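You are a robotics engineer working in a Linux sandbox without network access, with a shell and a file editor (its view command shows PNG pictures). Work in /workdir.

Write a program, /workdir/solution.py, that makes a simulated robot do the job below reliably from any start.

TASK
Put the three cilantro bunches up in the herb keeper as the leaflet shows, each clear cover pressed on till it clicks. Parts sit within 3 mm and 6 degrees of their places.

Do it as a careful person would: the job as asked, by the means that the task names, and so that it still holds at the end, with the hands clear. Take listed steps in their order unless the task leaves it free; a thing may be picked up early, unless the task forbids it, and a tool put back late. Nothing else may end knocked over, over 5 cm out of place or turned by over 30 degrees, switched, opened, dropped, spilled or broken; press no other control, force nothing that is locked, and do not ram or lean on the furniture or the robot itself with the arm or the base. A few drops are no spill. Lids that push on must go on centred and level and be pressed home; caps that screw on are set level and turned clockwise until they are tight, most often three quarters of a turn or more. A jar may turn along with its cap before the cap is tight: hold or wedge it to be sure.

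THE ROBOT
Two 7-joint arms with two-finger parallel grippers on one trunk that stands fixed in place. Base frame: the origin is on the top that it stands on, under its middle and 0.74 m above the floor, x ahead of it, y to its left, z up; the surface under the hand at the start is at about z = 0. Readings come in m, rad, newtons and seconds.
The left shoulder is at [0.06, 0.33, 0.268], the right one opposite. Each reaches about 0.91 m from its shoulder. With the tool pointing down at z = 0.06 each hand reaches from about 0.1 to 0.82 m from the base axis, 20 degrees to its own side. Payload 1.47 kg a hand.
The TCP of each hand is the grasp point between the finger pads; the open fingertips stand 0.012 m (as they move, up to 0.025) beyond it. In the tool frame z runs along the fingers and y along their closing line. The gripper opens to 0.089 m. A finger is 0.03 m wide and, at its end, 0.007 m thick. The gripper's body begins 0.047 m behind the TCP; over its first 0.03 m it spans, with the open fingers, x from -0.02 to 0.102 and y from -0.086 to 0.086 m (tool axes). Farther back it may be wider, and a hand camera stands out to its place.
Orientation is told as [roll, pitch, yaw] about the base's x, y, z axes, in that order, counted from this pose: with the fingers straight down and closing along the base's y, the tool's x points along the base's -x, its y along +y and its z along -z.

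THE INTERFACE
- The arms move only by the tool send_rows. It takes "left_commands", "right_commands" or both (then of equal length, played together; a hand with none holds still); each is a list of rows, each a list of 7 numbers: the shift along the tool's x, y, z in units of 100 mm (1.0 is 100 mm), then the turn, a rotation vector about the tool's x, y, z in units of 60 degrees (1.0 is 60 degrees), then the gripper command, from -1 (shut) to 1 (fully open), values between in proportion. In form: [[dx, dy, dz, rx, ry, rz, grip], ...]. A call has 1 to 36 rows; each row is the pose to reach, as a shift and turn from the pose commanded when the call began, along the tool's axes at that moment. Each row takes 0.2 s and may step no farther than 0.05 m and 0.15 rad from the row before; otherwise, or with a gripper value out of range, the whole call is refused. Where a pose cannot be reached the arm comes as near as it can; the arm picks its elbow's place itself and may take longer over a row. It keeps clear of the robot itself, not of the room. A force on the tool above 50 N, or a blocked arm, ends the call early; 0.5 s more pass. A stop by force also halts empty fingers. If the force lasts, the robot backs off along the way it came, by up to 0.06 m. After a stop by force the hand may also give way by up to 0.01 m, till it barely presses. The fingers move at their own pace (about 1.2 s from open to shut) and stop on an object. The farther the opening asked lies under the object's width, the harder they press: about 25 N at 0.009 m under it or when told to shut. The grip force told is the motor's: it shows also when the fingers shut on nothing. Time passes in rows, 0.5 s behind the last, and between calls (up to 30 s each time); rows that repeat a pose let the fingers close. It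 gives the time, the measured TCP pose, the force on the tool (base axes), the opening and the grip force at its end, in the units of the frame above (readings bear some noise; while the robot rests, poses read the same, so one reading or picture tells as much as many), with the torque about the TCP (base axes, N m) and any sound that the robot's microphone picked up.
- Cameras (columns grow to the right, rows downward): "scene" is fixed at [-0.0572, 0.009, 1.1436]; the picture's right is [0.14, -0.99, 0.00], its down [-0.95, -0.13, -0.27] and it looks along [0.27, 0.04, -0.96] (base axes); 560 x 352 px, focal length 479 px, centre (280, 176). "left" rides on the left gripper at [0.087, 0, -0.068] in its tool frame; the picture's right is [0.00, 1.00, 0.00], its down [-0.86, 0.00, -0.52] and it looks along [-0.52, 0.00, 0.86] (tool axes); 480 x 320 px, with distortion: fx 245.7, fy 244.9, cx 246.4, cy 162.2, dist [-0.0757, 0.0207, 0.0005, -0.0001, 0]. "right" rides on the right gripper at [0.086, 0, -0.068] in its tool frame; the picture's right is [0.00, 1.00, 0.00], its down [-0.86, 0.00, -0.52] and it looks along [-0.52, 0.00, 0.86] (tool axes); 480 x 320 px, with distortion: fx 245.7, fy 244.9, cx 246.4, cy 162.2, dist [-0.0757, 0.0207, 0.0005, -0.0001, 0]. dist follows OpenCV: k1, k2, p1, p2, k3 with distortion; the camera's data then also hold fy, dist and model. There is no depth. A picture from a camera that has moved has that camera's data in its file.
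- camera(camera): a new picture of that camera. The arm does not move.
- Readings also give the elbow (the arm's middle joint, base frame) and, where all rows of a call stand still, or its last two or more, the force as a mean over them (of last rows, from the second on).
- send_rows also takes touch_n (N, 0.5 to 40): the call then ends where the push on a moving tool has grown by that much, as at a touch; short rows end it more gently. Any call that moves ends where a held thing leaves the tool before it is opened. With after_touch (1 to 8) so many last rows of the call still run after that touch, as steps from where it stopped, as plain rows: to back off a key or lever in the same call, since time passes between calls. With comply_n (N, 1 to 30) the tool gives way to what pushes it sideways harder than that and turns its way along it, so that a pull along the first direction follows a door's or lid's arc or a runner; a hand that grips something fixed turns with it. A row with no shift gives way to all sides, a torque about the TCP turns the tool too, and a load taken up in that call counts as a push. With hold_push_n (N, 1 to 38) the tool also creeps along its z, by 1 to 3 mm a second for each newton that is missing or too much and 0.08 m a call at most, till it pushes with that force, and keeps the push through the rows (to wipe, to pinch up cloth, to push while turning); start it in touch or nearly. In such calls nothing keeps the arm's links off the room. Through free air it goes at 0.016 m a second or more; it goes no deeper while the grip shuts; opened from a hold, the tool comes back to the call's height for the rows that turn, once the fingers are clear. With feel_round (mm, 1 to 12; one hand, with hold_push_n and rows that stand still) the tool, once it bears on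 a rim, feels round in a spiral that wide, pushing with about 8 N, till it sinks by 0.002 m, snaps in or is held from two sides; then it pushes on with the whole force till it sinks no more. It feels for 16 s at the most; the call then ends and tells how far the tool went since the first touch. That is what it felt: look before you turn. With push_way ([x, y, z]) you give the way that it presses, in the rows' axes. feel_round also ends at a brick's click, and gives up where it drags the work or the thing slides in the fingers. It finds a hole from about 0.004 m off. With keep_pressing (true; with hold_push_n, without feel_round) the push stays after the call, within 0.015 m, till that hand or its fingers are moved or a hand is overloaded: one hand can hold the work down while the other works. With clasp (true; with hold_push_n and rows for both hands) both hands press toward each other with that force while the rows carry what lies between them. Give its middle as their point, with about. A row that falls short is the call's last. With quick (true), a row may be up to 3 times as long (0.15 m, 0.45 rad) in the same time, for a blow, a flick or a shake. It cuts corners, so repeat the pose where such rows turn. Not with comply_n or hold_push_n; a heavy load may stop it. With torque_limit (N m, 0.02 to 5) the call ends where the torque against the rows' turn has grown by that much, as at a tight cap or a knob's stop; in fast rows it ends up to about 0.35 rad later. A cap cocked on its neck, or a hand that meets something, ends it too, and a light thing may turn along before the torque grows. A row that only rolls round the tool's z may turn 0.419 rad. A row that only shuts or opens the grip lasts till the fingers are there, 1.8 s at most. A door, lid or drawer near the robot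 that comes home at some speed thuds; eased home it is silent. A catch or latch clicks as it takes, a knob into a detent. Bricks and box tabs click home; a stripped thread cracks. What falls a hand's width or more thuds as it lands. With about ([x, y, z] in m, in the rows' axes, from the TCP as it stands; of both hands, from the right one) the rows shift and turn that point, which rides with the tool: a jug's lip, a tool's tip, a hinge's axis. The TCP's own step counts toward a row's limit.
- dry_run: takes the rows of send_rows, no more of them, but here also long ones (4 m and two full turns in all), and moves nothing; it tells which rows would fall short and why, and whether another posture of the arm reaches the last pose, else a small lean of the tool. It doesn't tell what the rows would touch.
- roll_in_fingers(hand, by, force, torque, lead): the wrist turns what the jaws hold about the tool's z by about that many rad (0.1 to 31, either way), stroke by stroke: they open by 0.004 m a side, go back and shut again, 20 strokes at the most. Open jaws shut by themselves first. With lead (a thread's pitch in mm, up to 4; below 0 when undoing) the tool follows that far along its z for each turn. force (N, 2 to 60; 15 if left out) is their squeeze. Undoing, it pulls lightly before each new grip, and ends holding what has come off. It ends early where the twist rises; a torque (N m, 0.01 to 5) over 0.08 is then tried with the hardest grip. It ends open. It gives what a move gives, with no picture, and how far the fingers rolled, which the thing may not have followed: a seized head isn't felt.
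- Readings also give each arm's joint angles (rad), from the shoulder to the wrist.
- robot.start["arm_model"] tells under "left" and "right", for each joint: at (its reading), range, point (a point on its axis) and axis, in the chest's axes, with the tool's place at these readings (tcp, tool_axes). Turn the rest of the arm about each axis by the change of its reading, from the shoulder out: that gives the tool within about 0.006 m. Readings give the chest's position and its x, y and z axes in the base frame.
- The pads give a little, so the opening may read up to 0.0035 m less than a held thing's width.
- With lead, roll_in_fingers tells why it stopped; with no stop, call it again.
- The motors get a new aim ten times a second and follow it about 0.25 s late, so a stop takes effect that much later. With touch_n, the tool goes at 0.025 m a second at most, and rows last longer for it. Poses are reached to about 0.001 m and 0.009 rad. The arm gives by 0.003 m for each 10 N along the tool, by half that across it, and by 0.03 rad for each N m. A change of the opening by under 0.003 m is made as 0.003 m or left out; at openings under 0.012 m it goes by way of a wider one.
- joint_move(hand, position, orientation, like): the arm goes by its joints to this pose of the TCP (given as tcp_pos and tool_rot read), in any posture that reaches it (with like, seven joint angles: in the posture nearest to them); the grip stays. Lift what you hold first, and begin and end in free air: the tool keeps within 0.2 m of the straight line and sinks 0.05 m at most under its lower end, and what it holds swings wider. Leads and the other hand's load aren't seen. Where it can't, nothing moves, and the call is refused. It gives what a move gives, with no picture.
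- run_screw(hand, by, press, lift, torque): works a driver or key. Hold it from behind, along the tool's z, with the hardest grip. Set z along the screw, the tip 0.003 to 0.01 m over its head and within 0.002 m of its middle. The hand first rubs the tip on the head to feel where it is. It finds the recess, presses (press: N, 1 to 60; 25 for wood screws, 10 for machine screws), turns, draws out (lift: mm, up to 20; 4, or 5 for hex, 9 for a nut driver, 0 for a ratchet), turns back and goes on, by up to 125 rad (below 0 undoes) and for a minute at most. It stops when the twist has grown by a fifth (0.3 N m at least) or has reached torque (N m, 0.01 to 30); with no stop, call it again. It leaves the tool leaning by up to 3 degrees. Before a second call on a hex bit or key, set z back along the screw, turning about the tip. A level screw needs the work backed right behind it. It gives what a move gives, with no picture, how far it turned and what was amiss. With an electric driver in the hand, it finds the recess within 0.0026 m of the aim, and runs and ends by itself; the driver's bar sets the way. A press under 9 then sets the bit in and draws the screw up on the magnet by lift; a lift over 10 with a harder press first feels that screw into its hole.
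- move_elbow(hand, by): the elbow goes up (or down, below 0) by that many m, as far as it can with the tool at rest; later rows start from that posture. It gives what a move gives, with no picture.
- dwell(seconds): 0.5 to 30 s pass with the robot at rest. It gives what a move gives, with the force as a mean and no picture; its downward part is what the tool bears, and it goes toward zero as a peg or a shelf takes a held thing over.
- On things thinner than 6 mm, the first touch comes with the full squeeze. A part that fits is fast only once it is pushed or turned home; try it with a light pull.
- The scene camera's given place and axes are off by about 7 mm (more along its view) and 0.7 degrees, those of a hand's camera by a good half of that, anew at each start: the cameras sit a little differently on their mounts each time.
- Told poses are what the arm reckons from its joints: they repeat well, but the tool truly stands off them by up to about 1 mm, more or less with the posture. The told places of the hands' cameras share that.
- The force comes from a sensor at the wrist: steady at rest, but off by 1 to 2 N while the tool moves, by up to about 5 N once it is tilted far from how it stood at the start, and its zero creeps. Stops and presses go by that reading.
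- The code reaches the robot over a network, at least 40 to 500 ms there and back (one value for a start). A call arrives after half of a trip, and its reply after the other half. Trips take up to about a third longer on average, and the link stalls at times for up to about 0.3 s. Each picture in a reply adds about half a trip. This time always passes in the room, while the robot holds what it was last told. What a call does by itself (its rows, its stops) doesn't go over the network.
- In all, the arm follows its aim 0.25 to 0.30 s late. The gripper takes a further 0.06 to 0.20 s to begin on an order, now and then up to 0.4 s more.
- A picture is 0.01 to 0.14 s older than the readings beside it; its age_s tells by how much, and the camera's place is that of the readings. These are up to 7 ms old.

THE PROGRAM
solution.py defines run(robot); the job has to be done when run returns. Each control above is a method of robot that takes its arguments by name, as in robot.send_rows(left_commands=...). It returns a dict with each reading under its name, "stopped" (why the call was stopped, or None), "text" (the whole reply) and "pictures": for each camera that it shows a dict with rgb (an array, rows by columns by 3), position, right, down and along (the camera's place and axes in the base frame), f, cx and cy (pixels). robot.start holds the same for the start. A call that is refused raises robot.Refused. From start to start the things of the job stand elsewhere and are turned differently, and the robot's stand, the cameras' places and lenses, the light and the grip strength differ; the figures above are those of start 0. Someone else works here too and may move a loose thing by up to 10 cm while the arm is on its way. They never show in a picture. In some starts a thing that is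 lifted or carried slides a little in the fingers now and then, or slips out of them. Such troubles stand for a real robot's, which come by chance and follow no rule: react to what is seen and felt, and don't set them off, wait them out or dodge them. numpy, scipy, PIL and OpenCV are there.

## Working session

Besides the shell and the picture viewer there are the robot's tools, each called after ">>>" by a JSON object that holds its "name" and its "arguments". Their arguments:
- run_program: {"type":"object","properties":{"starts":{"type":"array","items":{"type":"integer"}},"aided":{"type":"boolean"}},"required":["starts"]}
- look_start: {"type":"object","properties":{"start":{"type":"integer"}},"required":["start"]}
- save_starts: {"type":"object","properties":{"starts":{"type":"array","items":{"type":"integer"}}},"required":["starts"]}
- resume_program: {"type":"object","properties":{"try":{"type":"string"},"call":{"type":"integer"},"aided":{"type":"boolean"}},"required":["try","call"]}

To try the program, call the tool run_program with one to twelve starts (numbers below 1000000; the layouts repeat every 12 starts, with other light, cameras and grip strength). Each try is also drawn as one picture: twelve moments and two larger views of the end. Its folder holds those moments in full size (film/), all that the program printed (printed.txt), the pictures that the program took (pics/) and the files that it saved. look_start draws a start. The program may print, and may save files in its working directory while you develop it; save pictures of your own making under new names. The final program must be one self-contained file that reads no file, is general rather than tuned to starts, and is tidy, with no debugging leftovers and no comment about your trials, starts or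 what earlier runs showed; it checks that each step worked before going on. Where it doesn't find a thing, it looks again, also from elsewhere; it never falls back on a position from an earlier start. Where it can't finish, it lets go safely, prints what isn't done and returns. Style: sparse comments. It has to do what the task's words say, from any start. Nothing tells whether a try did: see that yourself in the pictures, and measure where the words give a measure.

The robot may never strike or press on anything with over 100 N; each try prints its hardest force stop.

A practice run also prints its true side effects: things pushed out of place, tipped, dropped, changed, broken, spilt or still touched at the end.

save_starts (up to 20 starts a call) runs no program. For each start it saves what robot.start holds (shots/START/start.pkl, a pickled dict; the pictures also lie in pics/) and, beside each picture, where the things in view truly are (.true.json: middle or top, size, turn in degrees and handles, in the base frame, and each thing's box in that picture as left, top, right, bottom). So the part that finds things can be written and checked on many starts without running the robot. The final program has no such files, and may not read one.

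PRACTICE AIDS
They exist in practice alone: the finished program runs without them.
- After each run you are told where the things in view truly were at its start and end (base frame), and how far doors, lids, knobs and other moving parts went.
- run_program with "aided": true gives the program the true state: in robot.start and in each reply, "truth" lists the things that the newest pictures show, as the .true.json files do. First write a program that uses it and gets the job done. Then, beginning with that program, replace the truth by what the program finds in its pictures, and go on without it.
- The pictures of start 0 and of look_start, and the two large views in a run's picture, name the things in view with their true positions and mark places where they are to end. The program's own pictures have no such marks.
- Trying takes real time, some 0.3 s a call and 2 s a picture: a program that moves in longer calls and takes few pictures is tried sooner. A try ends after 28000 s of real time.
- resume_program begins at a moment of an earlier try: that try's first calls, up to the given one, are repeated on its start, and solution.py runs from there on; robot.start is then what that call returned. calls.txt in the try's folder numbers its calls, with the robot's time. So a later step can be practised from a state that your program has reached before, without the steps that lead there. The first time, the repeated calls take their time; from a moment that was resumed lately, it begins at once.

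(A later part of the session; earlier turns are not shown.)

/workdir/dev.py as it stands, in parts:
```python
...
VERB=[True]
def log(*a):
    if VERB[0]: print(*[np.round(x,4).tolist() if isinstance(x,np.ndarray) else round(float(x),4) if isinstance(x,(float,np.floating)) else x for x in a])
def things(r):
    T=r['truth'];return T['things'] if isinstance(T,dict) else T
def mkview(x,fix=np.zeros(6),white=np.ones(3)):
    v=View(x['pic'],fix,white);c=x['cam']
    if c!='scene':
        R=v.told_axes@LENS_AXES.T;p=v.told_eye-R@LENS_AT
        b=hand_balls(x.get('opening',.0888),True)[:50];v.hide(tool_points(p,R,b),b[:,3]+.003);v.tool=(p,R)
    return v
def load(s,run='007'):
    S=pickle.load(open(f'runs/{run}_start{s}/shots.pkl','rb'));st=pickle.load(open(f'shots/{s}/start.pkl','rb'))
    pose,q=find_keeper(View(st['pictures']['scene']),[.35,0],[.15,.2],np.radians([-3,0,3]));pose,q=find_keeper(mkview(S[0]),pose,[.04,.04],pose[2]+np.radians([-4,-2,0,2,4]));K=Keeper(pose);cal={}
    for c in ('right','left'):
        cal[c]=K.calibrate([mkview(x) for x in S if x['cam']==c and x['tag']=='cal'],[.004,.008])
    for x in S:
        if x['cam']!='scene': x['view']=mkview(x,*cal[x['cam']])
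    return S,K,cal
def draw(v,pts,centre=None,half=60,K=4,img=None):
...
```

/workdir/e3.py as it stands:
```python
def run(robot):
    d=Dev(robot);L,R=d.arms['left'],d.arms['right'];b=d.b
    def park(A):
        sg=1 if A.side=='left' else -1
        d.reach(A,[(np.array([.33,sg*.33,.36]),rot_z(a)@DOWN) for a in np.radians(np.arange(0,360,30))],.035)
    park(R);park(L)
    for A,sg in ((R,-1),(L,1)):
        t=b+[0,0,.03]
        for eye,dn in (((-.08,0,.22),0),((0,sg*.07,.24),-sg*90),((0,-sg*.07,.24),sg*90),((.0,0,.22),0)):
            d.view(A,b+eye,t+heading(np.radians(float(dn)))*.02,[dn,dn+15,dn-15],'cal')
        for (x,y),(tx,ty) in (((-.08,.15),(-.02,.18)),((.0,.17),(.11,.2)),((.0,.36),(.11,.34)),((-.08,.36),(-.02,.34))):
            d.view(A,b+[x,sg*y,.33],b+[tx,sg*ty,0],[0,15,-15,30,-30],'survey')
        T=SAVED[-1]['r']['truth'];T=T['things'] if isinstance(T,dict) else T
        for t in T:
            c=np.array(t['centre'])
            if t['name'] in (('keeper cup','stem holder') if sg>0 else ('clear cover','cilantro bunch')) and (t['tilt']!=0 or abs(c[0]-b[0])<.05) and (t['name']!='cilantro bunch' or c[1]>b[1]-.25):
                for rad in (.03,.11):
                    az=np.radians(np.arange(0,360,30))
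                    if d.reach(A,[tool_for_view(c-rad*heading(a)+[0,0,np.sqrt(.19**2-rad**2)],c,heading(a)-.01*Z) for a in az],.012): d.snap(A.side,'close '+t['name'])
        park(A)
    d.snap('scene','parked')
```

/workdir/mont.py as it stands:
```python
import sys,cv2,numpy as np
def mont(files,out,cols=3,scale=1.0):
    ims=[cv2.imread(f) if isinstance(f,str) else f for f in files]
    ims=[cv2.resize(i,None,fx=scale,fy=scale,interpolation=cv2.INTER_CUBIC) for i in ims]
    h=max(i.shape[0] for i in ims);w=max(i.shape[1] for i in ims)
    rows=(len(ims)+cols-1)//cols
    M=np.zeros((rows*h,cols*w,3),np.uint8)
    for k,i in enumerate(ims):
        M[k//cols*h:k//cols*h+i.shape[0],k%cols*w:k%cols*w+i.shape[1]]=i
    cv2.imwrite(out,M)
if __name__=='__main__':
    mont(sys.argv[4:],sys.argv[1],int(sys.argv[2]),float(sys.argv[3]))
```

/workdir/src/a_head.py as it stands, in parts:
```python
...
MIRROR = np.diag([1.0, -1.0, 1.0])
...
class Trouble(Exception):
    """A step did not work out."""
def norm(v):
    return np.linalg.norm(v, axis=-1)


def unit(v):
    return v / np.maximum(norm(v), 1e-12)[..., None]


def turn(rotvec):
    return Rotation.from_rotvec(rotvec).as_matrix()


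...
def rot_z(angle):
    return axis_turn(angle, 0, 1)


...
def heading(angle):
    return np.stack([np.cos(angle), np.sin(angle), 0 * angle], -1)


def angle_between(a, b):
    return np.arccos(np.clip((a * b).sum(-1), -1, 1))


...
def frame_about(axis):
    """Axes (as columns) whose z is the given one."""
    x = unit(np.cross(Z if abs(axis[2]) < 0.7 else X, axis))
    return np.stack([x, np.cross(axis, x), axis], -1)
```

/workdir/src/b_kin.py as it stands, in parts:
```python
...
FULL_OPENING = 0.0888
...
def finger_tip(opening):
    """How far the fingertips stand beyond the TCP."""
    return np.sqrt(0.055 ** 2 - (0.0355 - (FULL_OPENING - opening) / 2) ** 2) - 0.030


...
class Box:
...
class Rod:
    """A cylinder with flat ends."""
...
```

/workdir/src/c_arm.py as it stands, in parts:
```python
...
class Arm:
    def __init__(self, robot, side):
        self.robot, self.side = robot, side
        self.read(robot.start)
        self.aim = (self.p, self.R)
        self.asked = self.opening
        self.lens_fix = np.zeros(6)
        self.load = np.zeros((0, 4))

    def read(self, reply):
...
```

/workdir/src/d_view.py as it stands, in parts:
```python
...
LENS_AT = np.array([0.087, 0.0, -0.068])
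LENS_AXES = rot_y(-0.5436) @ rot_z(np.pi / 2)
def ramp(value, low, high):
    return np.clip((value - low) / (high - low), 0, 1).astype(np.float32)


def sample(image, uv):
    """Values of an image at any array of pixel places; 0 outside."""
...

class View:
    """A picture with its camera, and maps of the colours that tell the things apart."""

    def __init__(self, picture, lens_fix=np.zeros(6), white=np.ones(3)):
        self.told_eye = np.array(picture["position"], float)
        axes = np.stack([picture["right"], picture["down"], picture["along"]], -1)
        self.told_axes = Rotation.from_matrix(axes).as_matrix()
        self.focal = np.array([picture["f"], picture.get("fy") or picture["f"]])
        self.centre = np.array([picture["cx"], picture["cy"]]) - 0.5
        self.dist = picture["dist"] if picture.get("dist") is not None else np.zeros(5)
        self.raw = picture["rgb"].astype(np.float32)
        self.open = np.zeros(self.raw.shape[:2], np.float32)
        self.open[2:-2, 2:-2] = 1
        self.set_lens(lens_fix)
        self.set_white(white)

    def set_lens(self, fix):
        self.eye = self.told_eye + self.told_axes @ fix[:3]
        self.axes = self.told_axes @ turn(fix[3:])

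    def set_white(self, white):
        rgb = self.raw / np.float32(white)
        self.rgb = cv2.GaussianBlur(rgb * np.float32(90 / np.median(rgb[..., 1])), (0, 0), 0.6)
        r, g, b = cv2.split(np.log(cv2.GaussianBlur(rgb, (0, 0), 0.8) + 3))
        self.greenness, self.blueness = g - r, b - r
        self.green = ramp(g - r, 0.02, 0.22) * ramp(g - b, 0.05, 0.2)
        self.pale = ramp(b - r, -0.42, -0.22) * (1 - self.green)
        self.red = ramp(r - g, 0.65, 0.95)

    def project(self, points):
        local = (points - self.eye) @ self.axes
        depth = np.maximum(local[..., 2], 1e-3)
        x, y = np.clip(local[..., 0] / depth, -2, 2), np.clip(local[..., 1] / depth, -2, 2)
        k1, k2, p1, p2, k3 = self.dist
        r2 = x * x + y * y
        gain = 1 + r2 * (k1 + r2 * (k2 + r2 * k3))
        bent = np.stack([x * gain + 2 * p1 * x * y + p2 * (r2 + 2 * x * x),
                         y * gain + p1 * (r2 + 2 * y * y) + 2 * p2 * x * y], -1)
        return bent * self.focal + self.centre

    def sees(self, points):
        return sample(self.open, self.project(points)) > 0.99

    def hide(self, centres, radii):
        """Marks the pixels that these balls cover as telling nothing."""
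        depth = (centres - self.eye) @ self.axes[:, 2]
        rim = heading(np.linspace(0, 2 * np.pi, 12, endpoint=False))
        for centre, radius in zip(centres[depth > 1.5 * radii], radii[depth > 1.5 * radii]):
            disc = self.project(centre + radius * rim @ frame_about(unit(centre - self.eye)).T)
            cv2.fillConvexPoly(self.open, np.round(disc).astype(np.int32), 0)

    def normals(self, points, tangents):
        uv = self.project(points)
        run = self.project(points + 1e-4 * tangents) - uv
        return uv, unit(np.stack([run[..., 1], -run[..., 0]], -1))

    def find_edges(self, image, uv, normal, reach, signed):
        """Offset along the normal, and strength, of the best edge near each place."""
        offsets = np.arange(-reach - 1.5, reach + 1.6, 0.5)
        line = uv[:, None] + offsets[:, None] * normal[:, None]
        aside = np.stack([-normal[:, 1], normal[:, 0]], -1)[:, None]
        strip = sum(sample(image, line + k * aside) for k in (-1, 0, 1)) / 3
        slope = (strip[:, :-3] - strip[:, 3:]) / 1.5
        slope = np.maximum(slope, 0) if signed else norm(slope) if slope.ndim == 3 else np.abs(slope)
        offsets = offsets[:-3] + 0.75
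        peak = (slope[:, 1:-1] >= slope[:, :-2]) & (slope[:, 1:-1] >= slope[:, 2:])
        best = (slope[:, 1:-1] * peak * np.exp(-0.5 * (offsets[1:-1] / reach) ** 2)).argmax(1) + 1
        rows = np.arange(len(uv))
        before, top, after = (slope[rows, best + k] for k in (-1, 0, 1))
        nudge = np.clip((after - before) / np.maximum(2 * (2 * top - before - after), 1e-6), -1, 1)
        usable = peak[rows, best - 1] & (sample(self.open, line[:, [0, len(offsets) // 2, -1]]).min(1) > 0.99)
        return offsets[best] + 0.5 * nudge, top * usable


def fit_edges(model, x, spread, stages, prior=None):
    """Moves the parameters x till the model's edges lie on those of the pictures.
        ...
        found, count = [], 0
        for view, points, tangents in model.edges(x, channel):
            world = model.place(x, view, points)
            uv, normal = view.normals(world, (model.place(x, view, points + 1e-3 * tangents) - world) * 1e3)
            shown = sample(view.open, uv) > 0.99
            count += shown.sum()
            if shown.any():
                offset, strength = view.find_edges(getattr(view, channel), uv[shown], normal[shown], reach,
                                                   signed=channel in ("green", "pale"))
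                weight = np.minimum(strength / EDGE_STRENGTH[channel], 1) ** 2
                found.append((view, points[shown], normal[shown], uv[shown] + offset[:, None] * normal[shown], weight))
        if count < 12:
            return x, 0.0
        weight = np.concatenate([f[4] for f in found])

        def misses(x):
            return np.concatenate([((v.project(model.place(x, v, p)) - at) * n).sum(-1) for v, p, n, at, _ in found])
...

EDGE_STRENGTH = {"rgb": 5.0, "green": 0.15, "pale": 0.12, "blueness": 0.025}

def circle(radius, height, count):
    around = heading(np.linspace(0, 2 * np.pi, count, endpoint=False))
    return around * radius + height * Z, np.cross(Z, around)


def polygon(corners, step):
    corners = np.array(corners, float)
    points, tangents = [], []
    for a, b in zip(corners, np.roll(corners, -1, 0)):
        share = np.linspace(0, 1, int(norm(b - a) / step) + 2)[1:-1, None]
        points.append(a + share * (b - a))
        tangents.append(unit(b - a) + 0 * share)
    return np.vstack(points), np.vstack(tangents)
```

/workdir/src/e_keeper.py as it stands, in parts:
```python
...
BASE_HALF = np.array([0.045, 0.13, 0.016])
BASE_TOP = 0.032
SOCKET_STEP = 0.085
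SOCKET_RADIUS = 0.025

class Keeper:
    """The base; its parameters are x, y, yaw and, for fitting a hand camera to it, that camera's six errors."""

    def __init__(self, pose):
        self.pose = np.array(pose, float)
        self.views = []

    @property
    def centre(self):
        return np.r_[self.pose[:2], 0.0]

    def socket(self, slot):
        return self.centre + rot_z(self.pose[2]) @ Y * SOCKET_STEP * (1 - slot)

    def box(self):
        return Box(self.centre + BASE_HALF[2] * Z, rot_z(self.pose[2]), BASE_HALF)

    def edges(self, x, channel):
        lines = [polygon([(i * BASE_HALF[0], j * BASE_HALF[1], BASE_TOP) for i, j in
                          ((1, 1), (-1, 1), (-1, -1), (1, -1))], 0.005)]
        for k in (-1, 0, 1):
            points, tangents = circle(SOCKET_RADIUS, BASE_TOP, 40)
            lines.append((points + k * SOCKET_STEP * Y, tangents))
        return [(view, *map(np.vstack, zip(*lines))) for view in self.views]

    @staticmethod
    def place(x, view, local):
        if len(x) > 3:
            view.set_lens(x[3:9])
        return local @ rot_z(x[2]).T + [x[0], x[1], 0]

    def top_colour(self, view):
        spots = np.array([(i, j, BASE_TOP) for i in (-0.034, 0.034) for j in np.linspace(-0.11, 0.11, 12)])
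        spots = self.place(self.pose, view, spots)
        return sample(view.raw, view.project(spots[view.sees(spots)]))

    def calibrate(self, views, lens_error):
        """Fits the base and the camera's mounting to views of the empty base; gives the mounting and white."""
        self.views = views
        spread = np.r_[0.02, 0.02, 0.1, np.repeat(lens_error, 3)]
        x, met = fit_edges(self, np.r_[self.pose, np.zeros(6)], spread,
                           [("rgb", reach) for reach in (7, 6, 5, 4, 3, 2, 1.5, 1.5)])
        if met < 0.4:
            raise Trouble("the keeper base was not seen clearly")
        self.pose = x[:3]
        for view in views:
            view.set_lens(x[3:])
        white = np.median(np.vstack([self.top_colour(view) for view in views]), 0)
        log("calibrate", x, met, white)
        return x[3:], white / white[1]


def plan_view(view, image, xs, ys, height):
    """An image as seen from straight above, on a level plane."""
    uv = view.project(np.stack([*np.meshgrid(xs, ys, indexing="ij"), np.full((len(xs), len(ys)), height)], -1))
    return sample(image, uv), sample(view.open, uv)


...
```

View /workdir/v/a.png

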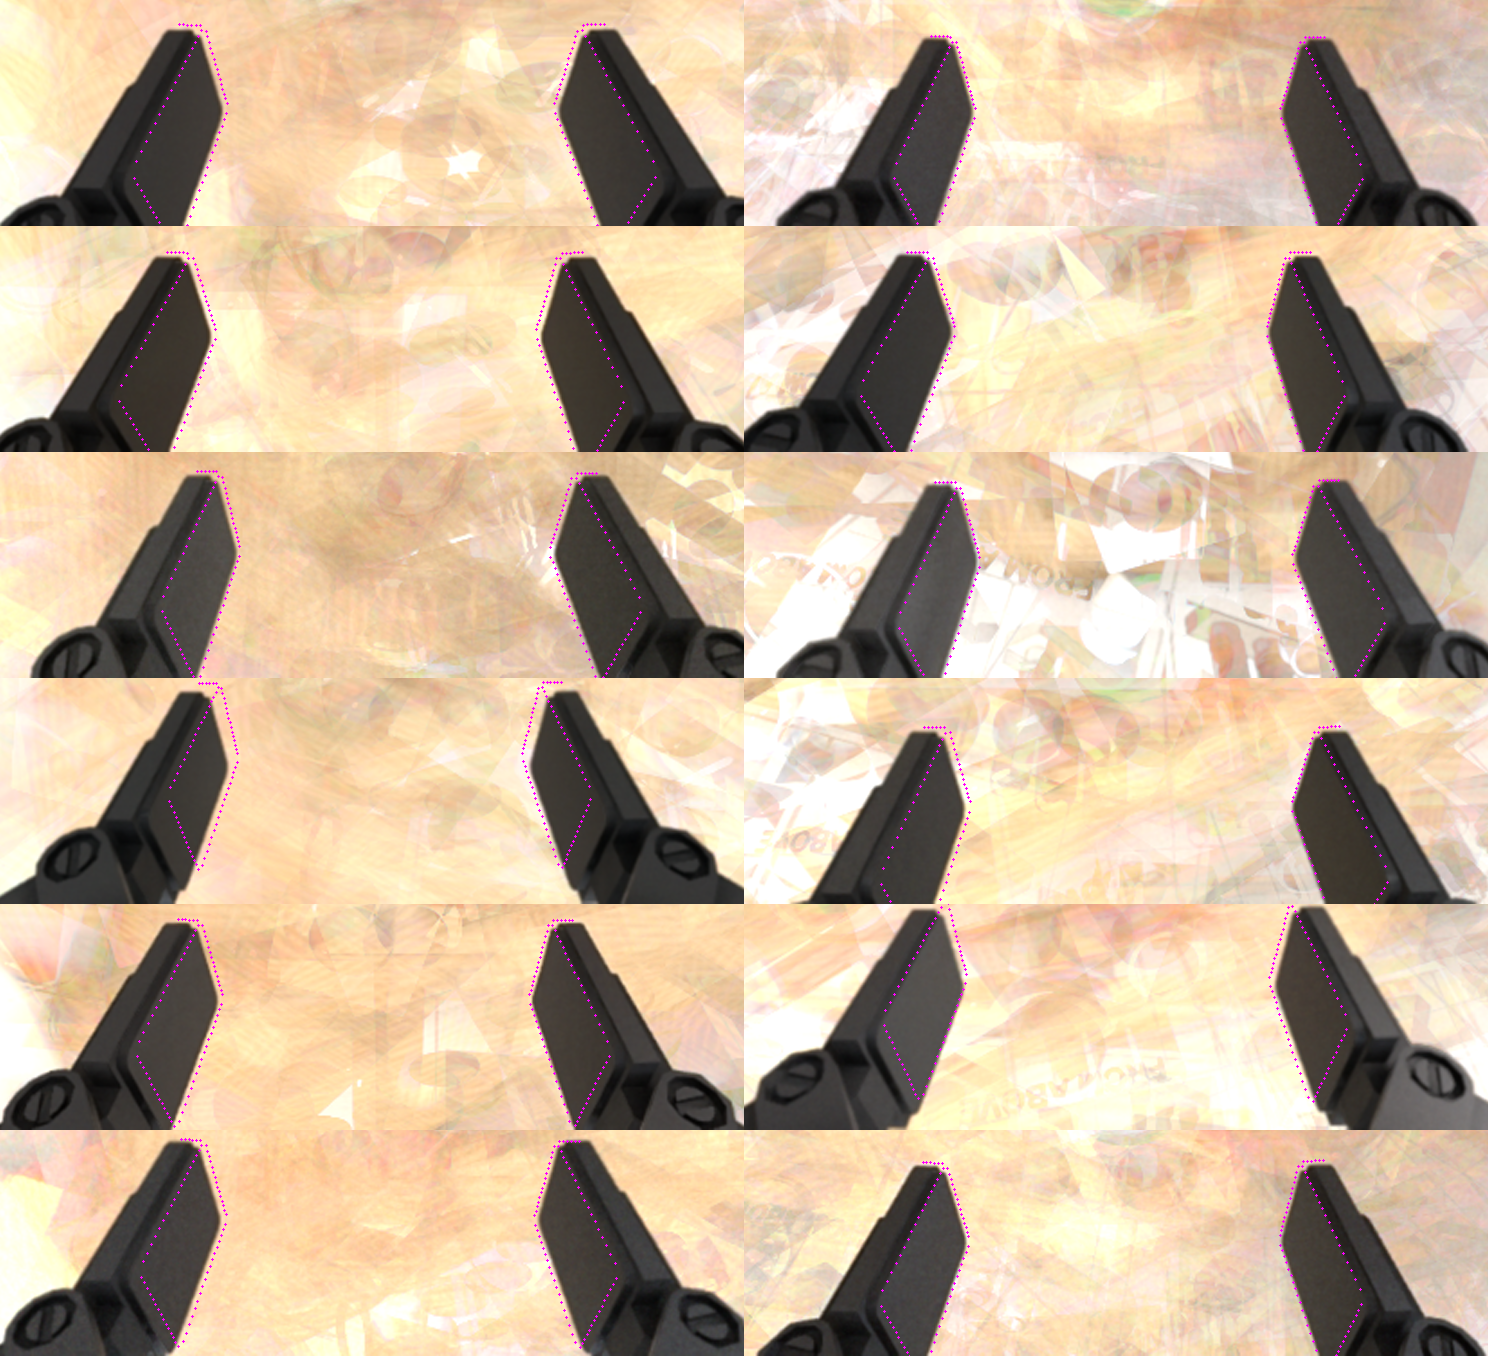

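```bash
cd /workdir && cat > t.py <<'EOF'
exec(open('dev.py').read())
VERB[0]=False
names='hx hy top step rad yi tip xfar xnear thick'.split();G=len(names)
def base_pts(g):
    hx,hy,top,step,rad=g[:5];L=[]
    for sg in (1,-1):
        t=np.linspace(-.95,.95,40);L.append((np.c_[sg*hx+0*t,hy*t,top+0*t],Y+0*t[:,None]))
        t=np.linspace(-.9,.9,16);L.append((np.c_[hx*t,sg*hy+0*t,top+0*t],X+0*t[:,None]))
    for k in (-1,0,1):
        p,t=circle(rad,top,32);L.append((p+k*step*Y,t))
    return map(np.vstack,zip(*L))
def fin_pts(g):
    yi,tip,xf,xn,th=g[5:];L=[]
    for s in (1,-1):
        for a,b,n in (((xf,s*yi,tip-.004),(xf,s*yi,tip-.03),12),((xf+.004,s*yi,tip),(xn-.004,s*yi,tip),10),((xn,s*(yi+.0015),tip),(xn,s*(yi+.0055),tip),4),((xn,s*(yi+th),tip-.003),(xn,s*(yi+th),tip-.011),5)):
            L.append((np.linspace(a,b,n),unit(np.subtract(b,a))+np.zeros((n,1))))
    return map(np.vstack,zip(*L))
g0=np.array([.045,.13,.032,.085,.025,.0444,.012,-.015,.015,.007])
def lift(f):
    p,t=f(g0);B=[(next(iter(f(g0+1e-3*e)))-p)*1e3 for e in np.eye(G)]
    return np.hstack([p]+B),np.hstack([t,np.zeros((len(t),3*G))])
BP,FP=lift(base_pts),lift(fin_pts)
views=[];x0=[np.zeros(G)];sp=[np.array([.002,.002,.002,.002,.002,.001,.001,.0003,.0003,.002])];idx=G;tab=[]
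FOC=float(sys.argv[1])
for s in (0,1,2,5,7,8):
    S,K,cal=load(s);ip=idx;x0.append(K.pose);sp.append([.01,.01,.01]);idx+=3
    for c in ('right','left'):
        ic=idx;x0.append(np.r_[cal[c][0],0]);sp.append([.004,.004,.008,.008,.008,.008,FOC]);idx+=7;tab.append((s,c,ip,ic))
        for x in S:
            if x['cam']==c and x['tag'] in('cal','survey'):
                v=x['view'];v.ip,v.ic,v.f0,v.fin=ip,ic,v.focal.copy(),False;views.append(v)
                if x['tag']=='cal':
                    u=View(x['pic']);u.ip,u.ic,u.f0,u.fin,u.tool=ip,ic,v.f0,True,v.tool;views.append(u)
class M:
    def edges(s,x,c): return [(v,*(FP if v.fin else BP)) for v in views]
    def place(s,x,v,l):
        v.set_lens(x[v.ic:v.ic+6]);v.focal=v.f0*(1+x[v.ic+6])
        p=l[:,:3]+(l[:,3:].reshape(-1,G,3)*x[:G,None]).sum(1)
        if v.fin: return v.tool[0]+p@v.tool[1].T
        return p@rot_z(x[v.ip+2]).T+[x[v.ip],x[v.ip+1],0]
x0=np.concatenate(x0);sp=np.concatenate(sp);pr=x0.copy()
for s,c,ip,ic in tab: pr[ic:ic+7]=0
x,met=fit_edges(M(),x0,sp,[('rgb',r) for r in (5,4,3,2,1.5,1.5)],pr)
print(met,dict(zip(names,np.round((g0+x[:G])*1000,2).tolist())))
for s,c,ip,ic in tab: print(s,c,np.round(x[ip:ip+3]*1000,1),np.round(x[ic:ic+7]*1000,1))
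EOF
python3 t.py 1e-6 & python3 t.py .02 > o2.txt; wait; cat o2.txt
```

```text
0.837294733378431 {'hx': 44.73, 'hy': 129.65, 'top': 32.28, 'step': 84.97, 'rad': 24.99, 'yi': 44.79, 'tip': 10.58, 'xfar': -14.82, 'xnear': 14.76, 'thick': 7.72}
0 right [300.4  26.8   1.5] [-1.2  1.   3.4  1.8 -5.4  1.  -0. ]
0 left [300.4  26.8   1.5] [ 0.4 -3.3 -6.8  6.  -2.   1.2  0. ]
1 right [349.9 -73.8   0.5] [ 2.4  0.   1.   2.2 -3.4 -1.6 -0. ]
1 left [349.9 -73.8   0.5] [ 4.3 -1.  -3.3 -2.   4.1 -3.1  0. ]
2 right [300.  -23.1   1.3] [-3.4  0.9 -3.4  0.8 -1.3 -1.5 -0. ]
2 left [300.  -23.1   1.3] [-3.3 -0.3 -3.6  6.9  8.6  8.1  0. ]
5 right [299.4 -74.7  -1.8] [ -0.6   3.2 -15.6   6.1   8.7   4.8  -0. ]
5 left [299.4 -74.7  -1.8] [-1.  -4.6  0.9  9.1  3.2  0.5  0. ]
7 right [348.8 -74.   -0.3] [ 2.3  1.8 -4.9  1.4  0.6  0.7 -0. ]
7 left [348.8 -74.   -0.3] [ 1.8  4.4 -6.  -8.5  5.3  5.6  0. ]
8 right [350.7 -73.4   0.6] [ 1.5  3.4 -3.4 -5.  -2.5  1.3 -0. ]
8 left [350.7 -73.4   0.6] [ 1.9 -1.7 -4.1  5.9 -4.7  5.3  0. ]
0.8489191709286568 {'hx': 44.75, 'hy': 129.69, 'top': 32.29, 'step': 85.0, 'rad': 24.99, 'yi': 44.96, 'tip': 10.43, 'xfar': -14.98, 'xnear': 14.71, 'thick': 7.77}
0 right [300.4  26.7   1.2] [-1.2  1.   2.9  1.6 -5.8  1.   0.6]
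0 left [300.4  26.7   1.2] [ 0.5 -3.2 -8.1  6.1 -3.   1.2  5.6]
1 right [349.9 -73.8   0.1] [ 2.5  0.   0.6  2.  -3.9 -1.4 -0.2]
1 left [349.9 -73.8   0.1] [ 4.5 -0.9 -4.7 -2.3  2.9 -2.9  6.2]
2 right [300.  -23.2   1.1] [-3.3  1.  -4.   1.2 -1.8 -1.4  0.9]
2 left [300.  -23.2   1.1] [-3.2 -0.2 -5.   7.3  7.3  8.3  6.6]
5 right [299.3 -74.7  -3.4] [  1.6   3.1  -6.9   7.5  -0.7   4.9 -36.6]
5 left [299.3 -74.7  -3.4] [-0.4 -4.8 -1.4  7.9  0.4  1.1 11.9]
7 right [348.8 -74.   -0.5] [ 2.4  1.8 -5.3  1.4  0.2  0.7  0.7]
7 left [348.8 -74.   -0.5] [ 1.9  4.5 -7.1 -8.5  4.9  5.8  4.7]
8 right [350.7 -73.4   0.2] [ 1.7  3.4 -3.3 -5.2 -4.   1.6 -3.4]
8 left [350.7 -73.4   0.2] [ 2.2 -1.6 -5.9  6.1 -6.4  5.5  9. ]
```

```bash
cd /workdir && cat > t.py <<'EOF'
import pickle,numpy as np
for s in range(12):
    st=pickle.load(open(f'shots/{s}/start.pkl','rb'))
    for c in('left','right'):
        p=st['pictures'][c];print(s,c,{k:(np.round(v,4).tolist() if not isinstance(v,str) else v) for k,v in p.items() if k in('f','fy','cx','cy','dist','model')},p['rgb'].shape)
EOF
python3 t.py | cut -c1-200
```

```text
0 left {'f': 245.7, 'cx': 246.4, 'cy': 162.2, 'fy': 244.9, 'dist': [-0.0757, 0.0207, 0.0005, -0.0001, 0.0], 'model': 'radial'} (320, 480, 3)
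0 right {'f': 245.7, 'cx': 246.4, 'cy': 162.2, 'fy': 244.9, 'dist': [-0.0757, 0.0207, 0.0005, -0.0001, 0.0], 'model': 'radial'} (320, 480, 3)
1 left {'f': 245.7, 'cx': 246.4, 'cy': 162.2, 'fy': 244.9, 'dist': [-0.0757, 0.0207, 0.0005, -0.0001, 0.0], 'model': 'radial'} (320, 480, 3)
1 right {'f': 245.7, 'cx': 246.4, 'cy': 162.2, 'fy': 244.9, 'dist': [-0.0757, 0.0207, 0.0005, -0.0001, 0.0], 'model': 'radial'} (320, 480, 3)
2 left {'f': 245.7, 'cx': 246.4, 'cy': 162.2, 'fy': 244.9, 'dist': [-0.0757, 0.0207, 0.0005, -0.0001, 0.0], 'model': 'radial'} (320, 480, 3)
2 right {'f': 245.7, 'cx': 246.4, 'cy': 162.2, 'fy': 244.9, 'dist': [-0.0757, 0.0207, 0.0005, -0.0001, 0.0], 'model': 'radial'} (320, 480, 3)
3 left {'f': 245.7, 'cx': 246.4, 'cy': 162.2, 'fy': 244.9, 'dist': [-0.0757, 0.0207, 0.0005, -0.0001, 0.0], 'model': 'radial'} (320, 480, 3)
3 right {'f': 245.7, 'cx': 246.4, 'cy': 162.2, 'fy': 244.9, 'dist': [-0.0757, 0.0207, 0.0005, -0.0001, 0.0], 'model': 'radial'} (320, 480, 3)
4 left {'f': 245.7, 'cx': 246.4, 'cy': 162.2, 'fy': 244.9, 'dist': [-0.0757, 0.0207, 0.0005, -0.0001, 0.0], 'model': 'radial'} (320, 480, 3)
4 right {'f': 245.7, 'cx': 246.4, 'cy': 162.2, 'fy': 244.9, 'dist': [-0.0757, 0.0207, 0.0005, -0.0001, 0.0], 'model': 'radial'} (320, 480, 3)
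5 left {'f': 245.7, 'cx': 246.4, 'cy': 162.2, 'fy': 244.9, 'dist': [-0.0757, 0.0207, 0.0005, -0.0001, 0.0], 'model': 'radial'} (320, 480, 3)
5 right {'f': 245.7, 'cx': 246.4, 'cy': 162.2, 'fy': 244.9, 'dist': [-0.0757, 0.0207, 0.0005, -0.0001, 0.0], 'model': 'radial'} (320, 480, 3)
6 left {'f': 245.7, 'cx': 246.4, 'cy': 162.2, 'fy': 244.9, 'dist': [-0.0757, 0.0207, 0.0005, -0.0001, 0.0], 'model': 'radial'} (320, 480, 3)
6 right {'f': 245.7, 'cx': 246.4, 'cy': 162.2, 'fy': 244.9, 'dist': [-0.0757, 0.0207, 0.0005, -0.0001, 0.0], 'model': 'radial'} (320, 480, 3)
7 left {'f': 245.7, 'cx': 246.4, 'cy': 162.2, 'fy': 244.9, 'dist': [-0.0757, 0.0207, 0.0005, -0.0001, 0.0], 'model': 'radial'} (320, 480, 3)
7 right {'f': 245.7, 'cx': 246.4, 'cy': 162.2, 'fy': 244.9, 'dist': [-0.0757, 0.0207, 0.0005, -0.0001, 0.0], 'model': 'radial'} (320, 480, 3)
8 left {'f': 245.7, 'cx': 246.4, 'cy': 162.2, 'fy': 244.9, 'dist': [-0.0757, 0.0207, 0.0005, -0.0001, 0.0], 'model': 'radial'} (320, 480, 3)
8 right {'f': 245.7, 'cx': 246.4, 'cy': 162.2, 'fy': 244.9, 'dist': [-0.0757, 0.0207, 0.0005, -0.0001, 0.0], 'model': 'radial'} (320, 480, 3)
9 left {'f': 245.7, 'cx': 246.4, 'cy': 162.2, 'fy': 244.9, 'dist': [-0.0757, 0.0207, 0.0005, -0.0001, 0.0], 'model': 'radial'} (320, 480, 3)
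9 right {'f': 245.7, 'cx': 246.4, 'cy': 162.2, 'fy': 244.9, 'dist': [-0.0757, 0.0207, 0.0005, -0.0001, 0.0], 'model': 'radial'} (320, 480, 3)
10 left {'f': 245.7, 'cx': 246.4, 'cy': 162.2, 'fy': 244.9, 'dist': [-0.0757, 0.0207, 0.0005, -0.0001, 0.0], 'model': 'radial'} (320, 480, 3)
10 right {'f': 245.7, 'cx': 246.4, 'cy': 162.2, 'fy': 244.9, 'dist': [-0.0757, 0.0207, 0.0005, -0.0001, 0.0], 'model': 'radial'} (320, 480, 3)
11 left {'f': 245.7, 'cx': 246.4, 'cy': 162.2, 'fy': 244.9, 'dist': [-0.0757, 0.0207, 0.0005, -0.0001, 0.0], 'model': 'radial'} (320, 480, 3)
11 right {'f': 245.7, 'cx': 246.4, 'cy': 162.2, 'fy': 244.9, 'dist': [-0.0757, 0.0207, 0.0005, -0.0001, 0.0], 'model': 'radial'} (320, 480, 3)
```

```bash
cd /workdir && python3 - <<'EOF'
import re
s=open('src/d_view.py').read()
a=s.index('class View:');b=s.index('    def project(')
s=s[:a]+'''class View:
    """A picture with its camera, and maps of the colours that tell the things apart."""

    def __init__(self, picture, lens_fix=np.zeros(7), white=np.ones(3)):
        self.told_eye = np.array(picture["position"], float)
        axes = np.stack([picture["right"], picture["down"], picture["along"]], -1)
        self.told_axes = Rotation.from_matrix(axes).as_matrix()
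        self.told_focal = np.array([picture["f"], picture.get("fy") or picture["f"]])
        self.centre = np.array([picture["cx"], picture["cy"]]) - 0.5
        self.dist = picture["dist"] if picture.get("dist") is not None else np.zeros(5)
        self.raw = picture["rgb"].astype(np.float32)
        self.open = np.zeros(self.raw.shape[:2], np.float32)
        self.open[2:-2, 2:-2] = 1
        self.set_lens(lens_fix)
        self.set_white(white)

    def set_lens(self, fix):
        self.eye = self.told_eye + self.told_axes @ fix[:3]
        self.axes = self.told_axes @ turn(fix[3:6])
        self.focal = self.told_focal * (1 + fix[6])

    def set_white(self, white):
        rgb = self.raw / np.float32(white)
        self.rgb = cv2.GaussianBlur(rgb * np.float32(90 / np.median(rgb[..., 1])), (0, 0), 0.6)
        r, g, b = cv2.split(np.log(cv2.GaussianBlur(rgb, (0, 0), 0.7) + 3))
        self.greenness, self.blueness = g - r, b - r
        self.green = ramp(g - r, -0.05, 0.2) * ramp(g - b, 0.05, 0.2)
        self.emerald = self.green * ramp(b - r, -0.45, -0.15)
        self.pale = ramp(b - r, -0.42, -0.18) * (1 - ramp(g - r, 0.08, 0.2))
        self.red = ramp(r - g, 0.65, 0.95)

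'''+s[b:]
a=s.index('    def hide(');b=s.index('    def normals(')
s=s[:a]+'''    def paint(self, image, corners, value, grow=0):
        """Fills the part of an image that a convex body covers."""
        corners = corners[(corners - self.eye) @ self.axes[:, 2] > 0.005]
        if len(corners) > 2:
            hull = cv2.convexHull(np.round(self.project(corners)).astype(np.int32))
            cv2.fillConvexPoly(image, hull, value)
            if grow:
                cv2.polylines(image, [hull], True, value, 2 * grow)

    def from_tool(self, points):
        R = self.told_axes @ LENS_AXES.T
        return self.told_eye + (points - LENS_AT) @ R.T

    def hide_fingers(self, opening):
        for pieces in (((0, 0, .008), (.04, 0, .015)), ((.036, 0, .03), (.06, -.004, .05))):
            corners = np.array([(x, opening / 2 + y, finger_tip(opening) - back)
                                for back, *ys in pieces for y in ys for x in (-.015, .015)])
            for mirror in (np.eye(3), MIRROR):
                self.paint(self.open, self.from_tool(corners @ mirror), 0, 1)
        return self

'''+s[b:]
s=s.replace('signed=channel in ("green", "pale"))','signed=channel != "rgb")')
s=s.replace('EDGE_STRENGTH = {"rgb": 5.0, "green": 0.15, "pale": 0.12, "blueness": 0.025}','EDGE_STRENGTH = {"rgb": 5.0, "green": 0.15, "emerald": 0.15, "pale": 0.12, "blueness": 0.025}')
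s=s.replace('''def polygon(corners, step):
    corners = np.array(corners, float)
    points, tangents = [], []
    for a, b in zip(corners, np.roll(corners, -1, 0)):
        share = np.linspace(0, 1, int(norm(b - a) / step) + 2)[1:-1, None]
        points.append(a + share * (b - a))
        tangents.append(unit(b - a) + 0 * share)
    return np.vstack(points), np.vstack(tangents)
''','''def line(a, b, count):
    return np.linspace(a, b, count + 2)[1:-1], np.tile(unit(np.subtract(b, a)), (count, 1))


def joined(curves):
    return tuple(map(np.concatenate, zip(*curves)))
''')
s=s.replace("line = uv[:, None] + offsets","across = uv[:, None] + offsets").replace("sample(image, line + k * aside)","sample(image, across + k * aside)").replace("line[:, [0, len","across[:, [0, len")
open('src/d_view.py','w').write(s)

s=open('src/e_keeper.py').read()
a=s.index('class Keeper:');b=s.index('def plan_view')
s=s[:a]+'''class Keeper:
    """The base, given by x, y and yaw."""

    def __init__(self, pose):
        self.pose = np.array(pose, float)

    @property
    def centre(self):
        return np.r_[self.pose[:2], 0.0]

    def socket(self, slot):
        return self.centre + rot_z(self.pose[2]) @ Y * SOCKET_STEP * (1 - slot)

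    def box(self):
        return Box(self.centre + BASE_HALF[2] * Z, rot_z(self.pose[2]), BASE_HALF)

    def white(self, views):
        spots = np.array([(i, j, BASE_TOP) for i in (-0.035, 0.035) for j in np.linspace(-0.11, 0.11, 12)])
        spots = spots @ rot_z(self.pose[2]).T + self.centre
        colour = np.median(np.vstack([sample(v.raw, v.project(spots[v.sees(spots)])) for v in views]), 0)
        return colour / colour[1]


class KeeperFit:
    """Edges of the base and of the open fingers. Parameters: the base's pose, then the camera's seven errors."""

    def __init__(self, views, finger_views=(), slots=range(3)):
        self.views, self.finger_views = list(views), list(finger_views)
        corners = np.array([(1, 1), (-1, 1), (-1, -1), (1, -1), (1, 1)]) * (BASE_HALF[:2] - 0.0003)
        corners = np.c_[corners, np.full(5, BASE_TOP)]
        rim, around = circle(SOCKET_RADIUS, BASE_TOP, 36)
        self.base = joined([line(a, b, int(norm(b - a) / 0.006)) for a, b in zip(corners, corners[1:])]
                           + [(rim + (1 - slot) * SOCKET_STEP * Y, around) for slot in slots])
        half = joined([line((-.0149, .0449, .008), (-.0149, .0449, -.021), 12),
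                       line((-.013, .0449, .0105), (.013, .0449, .0105), 10),
                       line((.0147, .0455, .0105), (.0147, .0515, .0105), 4),
                       line((.0147, .0526, .009), (.0147, .0526, -.002), 5)])
        self.fingers = joined([half, (half[0] @ MIRROR, half[1] @ MIRROR)])

    def edges(self, x, channel):
        return [(view, *self.base) for view in self.views] + [(view, *self.fingers) for view in self.finger_views]

    def place(self, x, view, local):
        if len(x) > 3:
            view.set_lens(x[3:])
        if view in self.finger_views:
            return view.from_tool(local)
        return local @ rot_z(x[2]).T + [x[0], x[1], 0]


def calibrate(keeper, pictures):
    """Fits the base and a hand camera's mounting to pictures of the empty base; gives the mounting and white."""
    views = [View(picture).hide_fingers(FULL_OPENING) for picture in pictures]
    model = KeeperFit(views, [View(picture) for picture in pictures])
    spread = np.array([.02, .02, .05, .004, .004, .008, .008, .008, .008, .012])
    x, met = fit_edges(model, np.r_[keeper.pose, np.zeros(7)], spread,
                       [("rgb", reach) for reach in (8, 7, 6, 5, 4, 3, 2, 1.5, 1.5)])
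    log("calibrate", x, met)
    if met < 0.55:
        raise Trouble("the keeper base was not seen clearly")
    keeper.pose = x[:3]
    for view in views:
        view.set_lens(x[3:])
    return x[3:], keeper.white(views)


'''+s[b:]
open('src/e_keeper.py','w').write(s)
s=open('src/c_arm.py').read().replace("self.lens_fix = np.zeros(6)","self.lens_fix, self.white = np.zeros(7), np.ones(3)")
open('src/c_arm.py','w').write(s)
s=open('dev.py').read()
a=s.index('def mkview');b=s.index('def load')
s=s[:a]+'''def mkview(x,fix=np.zeros(7),white=np.ones(3)):
    v=View(x['pic'],fix,white)
    if x['cam']!='scene': v.hide_fingers(x.get('opening',.0888))
    return v
'''+s[b:]
s=s.replace("cal[c]=K.calibrate([mkview(x) for x in S if x['cam']==c and x['tag']=='cal'],[.004,.008])","cal[c]=calibrate(K,[x['pic'] for x in S if x['cam']==c and x['tag']=='cal'])")
open('dev.py','w').write(s)
EOF
cat > src/f_shapes.py <<'EOF'
# ---------------------------------------------------------------- the parts

class Shape:
    """A solid of revolution. Its section runs from the bottom up the outside and down the inside, in mm."""

    GRAIN = 0.00025

    def __init__(self, section, middle):
        self.section = (np.array(section, float) - [0, middle]) / 1000
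        self.radius, self.low, self.high = self.section[:, 0].max(), self.section[:, 1].min(), self.section[:, 1].max()
        self.ahead = np.roll(self.section, -1, 0)
        self.face = unit((self.ahead - self.section) @ [[0, -1], [1, 0]])
        self.corner = unit(self.face + np.roll(self.face, 1, 0))
        cells = np.round((self.section - [0, self.low]) / self.GRAIN).astype(np.int32) + [0, 4]
        self.solid = cv2.fillPoly(np.zeros(cells.max(0)[::-1] + 4, np.float32), [cells], 1)
        self.hull = np.vstack([circle(r, h, 16)[0] for r, h in self.section])

    def contains(self, points):
        cells = np.stack([np.hypot(points[..., 0], points[..., 1]), points[..., 2] - self.low], -1) / self.GRAIN
        return sample(self.solid, cells + [0, 4]) > 0.5

    def edges(self, eye, outline_only, step=0.004):
        """Points and tangents of the edges seen from an eye; on the outline they run so that the solid is inside."""
        curves, bearing, distance = [], np.arctan2(eye[1], eye[0]), np.hypot(eye[0], eye[1])
        for (r, h), (r2, h2), face, corner in zip(self.section, self.ahead, self.face, self.corner):
            if r > 0:
                points, tangents = circle(r, h, int(2 * np.pi * r / step) + 4)
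                curves.append((points, tangents, np.cross(tangents, Z) * corner[0] + corner[1] * Z))
            graze = (r - face[1] * (eye[2] - h) / face[0]) / distance if face[0] > 0.3 else 2
            for side in (1, -1) if abs(graze) < 1 else ():
                out = heading(bearing + side * np.arccos(graze))
                points, tangents = line(out * r + h * Z, out * r2 + h2 * Z, int(abs(h2 - h) / step * 1.5))
                curves.append((points, tangents, out * face[0] + face[1] * Z + 0 * points))
        points, tangents, outward = joined(curves)
        ray = unit(eye - points)
        reach = np.arange(0.0005, min(self.high - self.low + 2 * self.radius, 0.08), 0.001)[:, None, None] * ray
        keep = ~self.contains(points + 0.0006 * outward + reach).any(0)
        if outline_only:
            keep &= ~self.contains(points + 0.0006 * outward - reach).any(0)
        flip = np.sign((np.cross(ray, tangents) * outward).sum(-1, keepdims=True))
        return points[keep], (tangents * flip)[keep]


class Kind:
    """A kind of part: the shape that shows by its colour, and the rods (from, to, radius in mm) that enclose it."""

    def __init__(self, name, colour, section, middle, rods):
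        self.name, self.colour, self.shape = name, colour, Shape(section, middle)
        self.rods = (np.array(rods, float) - [middle, middle, 0]) / 1000
        self.low, self.high = self.rods[:, 0].min(), self.rods[:, 1].max()


CUP = Kind("cup", "pale", [(0, 0), (22.5, 0), (23.5, 1), (23.5, 42), (28, 44), (28, 48), (24.3, 48), (24.3, 58),
                           (21.5, 58), (21.5, 3), (0, 3)], 29, [(0, 58, 24.3), (43, 48, 28)])
HOLDER = Kind("stem holder", "emerald", [(7.5, 0), (20, 0), (20, 24), (23.5, 24), (23.5, 36), (16.5, 36), (7.5, 14)],
              18, [(0, 24, 20), (24, 36, 23.5)])
BUNCH = Kind("bunch", "green", [(0, 0), (6, 0), (6, 54), (0, 54)], 59, [(0, 65, 7), (65, 85, 13), (85, 144, 21)])
COVER = Kind("cover", "emerald", [(25, 0), (28, 0), (28, 7), (25, 7)], 3.5, [(0, 105, 28), (105, 112, 23)])
GLASS = Shape([(0, 7), (27, 7), (27, 98), (18, 112), (0, 112)], 3.5)


class Part:
    def __init__(self, kind, centre, axis, met=1.0):
        self.kind, self.centre, self.axis, self.met = kind, np.array(centre, float), unit(np.array(axis, float)), met

    def at(self, height):
        return self.centre + height * self.axis

    def rods(self):
        return [Rod(self.at(a), self.at(b), radius) for a, b, radius in self.kind.rods]

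    def hull(self):
        return self.centre + self.kind.shape.hull @ frame_about(self.axis).T


class PartFit:
    """Edges of a part. Parameters: shifts along, and turns about the first two of, the given axes."""

    def __init__(self, shapes, views, centre, axes):
        self.shapes, self.views, self.centre, self.axes = shapes, views, centre, axes

    def pose(self, x):
        return self.centre + self.axes @ x[:3], self.axes @ turn([x[3], x[4], 0])

    def edges(self, x, channel):
        centre, R = self.pose(x)
        shapes = self.shapes if channel == "rgb" else self.shapes[:1]
        return [(view, *shape.edges((view.eye - centre) @ R, channel != "rgb")) for view in self.views
                for shape in shapes]

    def place(self, x, view, local):
        centre, R = self.pose(x)
        return local @ R.T + centre


def fit_part(guess, views, reaches=(5, 4, 3, 2), axes=None, spread=(.01, .01, .01, .3, .3)):
    kind = guess.kind
    model = PartFit([kind.shape], views, guess.centre, frame_about(guess.axis) if axes is None else axes)
    stages = [(kind.colour, reach) for reach in reaches] + [("rgb", 2), ("rgb", 1.5), ("rgb", 1.5)]
    x, met = fit_edges(model, np.zeros(5), np.array(spread), stages)
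    centre, R = model.pose(x)
    return Part(kind, centre, R[:, 2], met)


def directions(tilts, step):
    return np.vstack([heading(np.linspace(0, 2 * np.pi, max(1, round(360 * np.sin(t) / step)), endpoint=False))
                      * np.sin(t) + np.cos(t) * Z for t in np.radians(tilts)])


def grid(*ticks):
    return np.stack(np.meshgrid(*ticks, indexing="ij"), -1).reshape(-1, len(ticks))


def outline_guesses(kind, views, maps, spot, axes, shifts):
    """For each axis the shift at which the outline best parts the kind's colour from the rest; the best first."""
    inset = 0.0008 if kind is COVER else 0.0025
    guesses = []
    for axis in axes:
        R, total, count = frame_about(axis), 0, 0
        for view, colour in zip(views, maps):
            points, tangents = kind.shape.edges((view.eye - spot) @ R, True, 0.007)
            uv, normal = view.normals(points @ R.T + spot, tangents @ R.T)
            normal *= view.focal[0] / norm(view.eye - spot)
            uv = uv + (view.project(spot + shifts) - view.project(spot))[:, None]
            shown = sample(view.open, uv)
            total += ((sample(colour, uv - inset * normal) - sample(colour, uv + 0.003 * normal)) * shown).sum(1)
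            count += shown.sum(1) + 0.2 * len(points)
        score = total / np.maximum(count, 1)
        guesses.append(Part(kind, spot + shifts[score.argmax()], axis, score.max()))
    return sorted(guesses, key=lambda part: -part.met)
EOF
cat > t.py <<'EOF'
exec(open('dev.py').read())
for s in (0,1,2,5,7,8): S,K,cal=load(s)
VERB[0]=False
ims=[];out=[]
for s in (0,2,7,8):
    S,K,cal=load(s)
    T=things(S[-1]['r'])
    T={tuple(t['centre']):t for x in S for t in things(x['r']) if t['name'] in('keeper cup','stem holder')}.values()
    for t in T:
        c=np.array(t['centre']);kind=CUP if 'cup' in t['name'] else HOLDER
        V=[x['view'] for x in S if x['cam']=='left' and x['view'].sees(c)]
        V=sorted(V,key=lambda v:norm(v.eye-c))[:5]
        t0=time.time()
        G=outline_guesses(kind,V,[cv2.GaussianBlur(getattr(v,kind.colour),(0,0),1) for v in V],c,directions([0,22,90,180],20),grid(*[np.arange(-1,2)*.003]*3))
        t1=time.time()
        P=max([fit_part(g,V) for g in G[:3]],key=lambda p:p.met)
        print(s,kind.name,len(V),'g',round(G[0].met,2),'err',np.round((P.centre-c)*1000,1),'tilt',round(np.degrees(angle_between(P.axis,Z)),1),t['tilt'],'met',round(P.met,2),round(t1-t0,2),round(time.time()-t1,2))
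        out.append((s,kind.name,P.centre,P.axis))
        R=frame_about(P.axis);v=V[1];ims.append(draw(v,kind.shape.edges((v.eye-P.centre)@R,False)[0]@R.T+P.centre,P.centre,45,3))
pickle.dump(out,open('poses.pkl','wb'))
mont(ims[:24],'v/a.png',6)
EOF
python3 t.py
```

```text
calibrate [0.2999, 0.0274, 0.0025, -0.0016, 0.0011, 0.0031, 0.0043, -0.0026, 0.0007, 0.0003] 0.9293
calibrate [0.3011, 0.026, 0.0054, 0.0001, -0.0034, -0.0094, 0.0034, -0.0014, -0.0023, 0.0189] 0.9283
calibrate [0.35, -0.0736, -0.0001, 0.0024, 0.0001, 0.0011, 0.0023, -0.0027, -0.0006, -0.0017] 0.9508
calibrate [0.3497, -0.0742, -0.0007, 0.0046, -0.0008, -0.0054, -0.0005, 0.002, -0.0027, 0.0133] 0.9512
calibrate [0.3, -0.0225, 0.0027, -0.0037, 0.001, -0.004, 0.0017, 0.001, -0.0021, 0.0026] 0.9381
calibrate [0.3001, -0.0246, 0.0003, -0.0029, -0.0, -0.0061, 0.0088, 0.0046, 0.0078, 0.0168] 0.9127
calibrate [0.2996, -0.0749, 0.0019, 0.0008, 0.0028, -0.0052, 0.0049, 0.0039, 0.0005, -0.0459] 0.88
calibrate [0.2989, -0.0744, -0.0027, -0.0005, -0.0046, -0.0011, 0.0109, 0.0006, 0.0002, 0.0103] 0.9066
calibrate [0.3489, -0.074, 0.0015, 0.0022, 0.002, -0.0053, 0.0028, 0.0012, -0.0007, 0.0021] 0.9431
calibrate [0.3485, -0.0741, -0.0017, 0.0022, 0.0045, -0.0062, -0.0082, 0.0025, 0.0056, -0.0005] 0.8749
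calibrate [0.3509, -0.0734, -0.0026, 0.002, 0.0032, -0.0031, -0.0061, -0.0056, 0.0037, -0.0027] 0.7851
calibrate [0.3505, -0.0734, 0.0007, 0.0019, -0.0016, -0.0062, 0.0068, -0.005, 0.0048, 0.0129] 0.874
0 cup 5 g 0.57 err [ 1.5  0.5 -0.3] tilt 21.0 20 met 0.63 0.69 0.67
0 stem holder 5 g 0.62 err [1.1 0.4 0.9] tilt 0.6 0 met 0.71 0.42 0.47
0 cup 5 g 0.69 err [ 0.4 -0.4  0.8] tilt 0.4 0 met 0.66 0.66 0.61
0 stem holder 5 g 0.55 err [0.5 0.1 1. ] tilt 0.4 0 met 0.64 0.39 0.44
0 cup 5 g 0.56 err [ 0.9 -0.3  1.1] tilt 0.7 0 met 0.64 0.54 0.59
0 stem holder 5 g 0.66 err [0.  0.7 0.4] tilt 20.2 20 met 0.61 0.42 0.49
2 cup 5 g 0.68 err [ 0.3 -1.  -0.6] tilt 0.4 0 met 0.7 0.54 0.59
2 stem holder 3 g 0.57 err [ 0.8 -0.7 -1.2] tilt 22.4 22 met 0.65 0.23 0.26
2 cup 4 g 0.7 err [ 0.1 -0.9  0.2] tilt 0.4 0 met 0.73 0.45 0.52
2 stem holder 5 g 0.58 err [ 0.3 -1.1 -0.2] tilt 0.2 0 met 0.76 0.4 0.44
2 cup 3 g 0.38 err [ 0.7 -0.4 -2.1] tilt 84.0 85 met 0.64 0.32 0.35
2 stem holder 5 g 0.56 err [ 0.5 -1.  -0.2] tilt 0.4 0 met 0.71 0.41 0.39
7 cup 5 g 0.5 err [-1.3 -1.3  2.3] tilt 0.7 0 met 0.63 0.51 0.55
7 stem holder 5 g 0.52 err [-1.  -1.   2.4] tilt 0.4 0 met 0.66 0.35 0.41
7 cup 5 g 0.73 err [-0.6 -0.7  2.3] tilt 0.1 0 met 0.57 0.59 0.55
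7 stem holder 5 g 0.6 err [-0.6 -1.1  0.9] tilt 0.6 0 met 0.69 0.37 0.4
7 cup 2 g 0.6 err [ 0.  -1.7  2.1] tilt 20.2 20 met 0.72 0.21 0.23
7 stem holder 5 g 0.44 err [-0.7 -1.2  0.3] tilt 80.8 83 met 0.61 0.36 0.42
8 cup 5 g 0.45 err [ 0.6 -0.6  1.4] tilt 85.0 85 met 0.62 0.52 0.59
8 stem holder 5 g 0.54 err [ 0.3 -0.3  1.8] tilt 0.1 0 met 0.72 0.36 0.41
8 cup 3 g 0.72 err [ 0.6 -0.3  1.6] tilt 0.5 0 met 0.78 0.32 0.35
8 stem holder 5 g 0.54 err [1.  0.6 1.1] tilt 0.7 0 met 0.69 0.44 0.41
8 cup 5 g 0.34 err [ 0.2 -0.2  1.3] tilt 83.9 85 met 0.59 0.59 0.59
8 stem holder 5 g 0.6 err [1.3 0.  1.1] tilt 24.6 25 met 0.67 0.34 0.4
```

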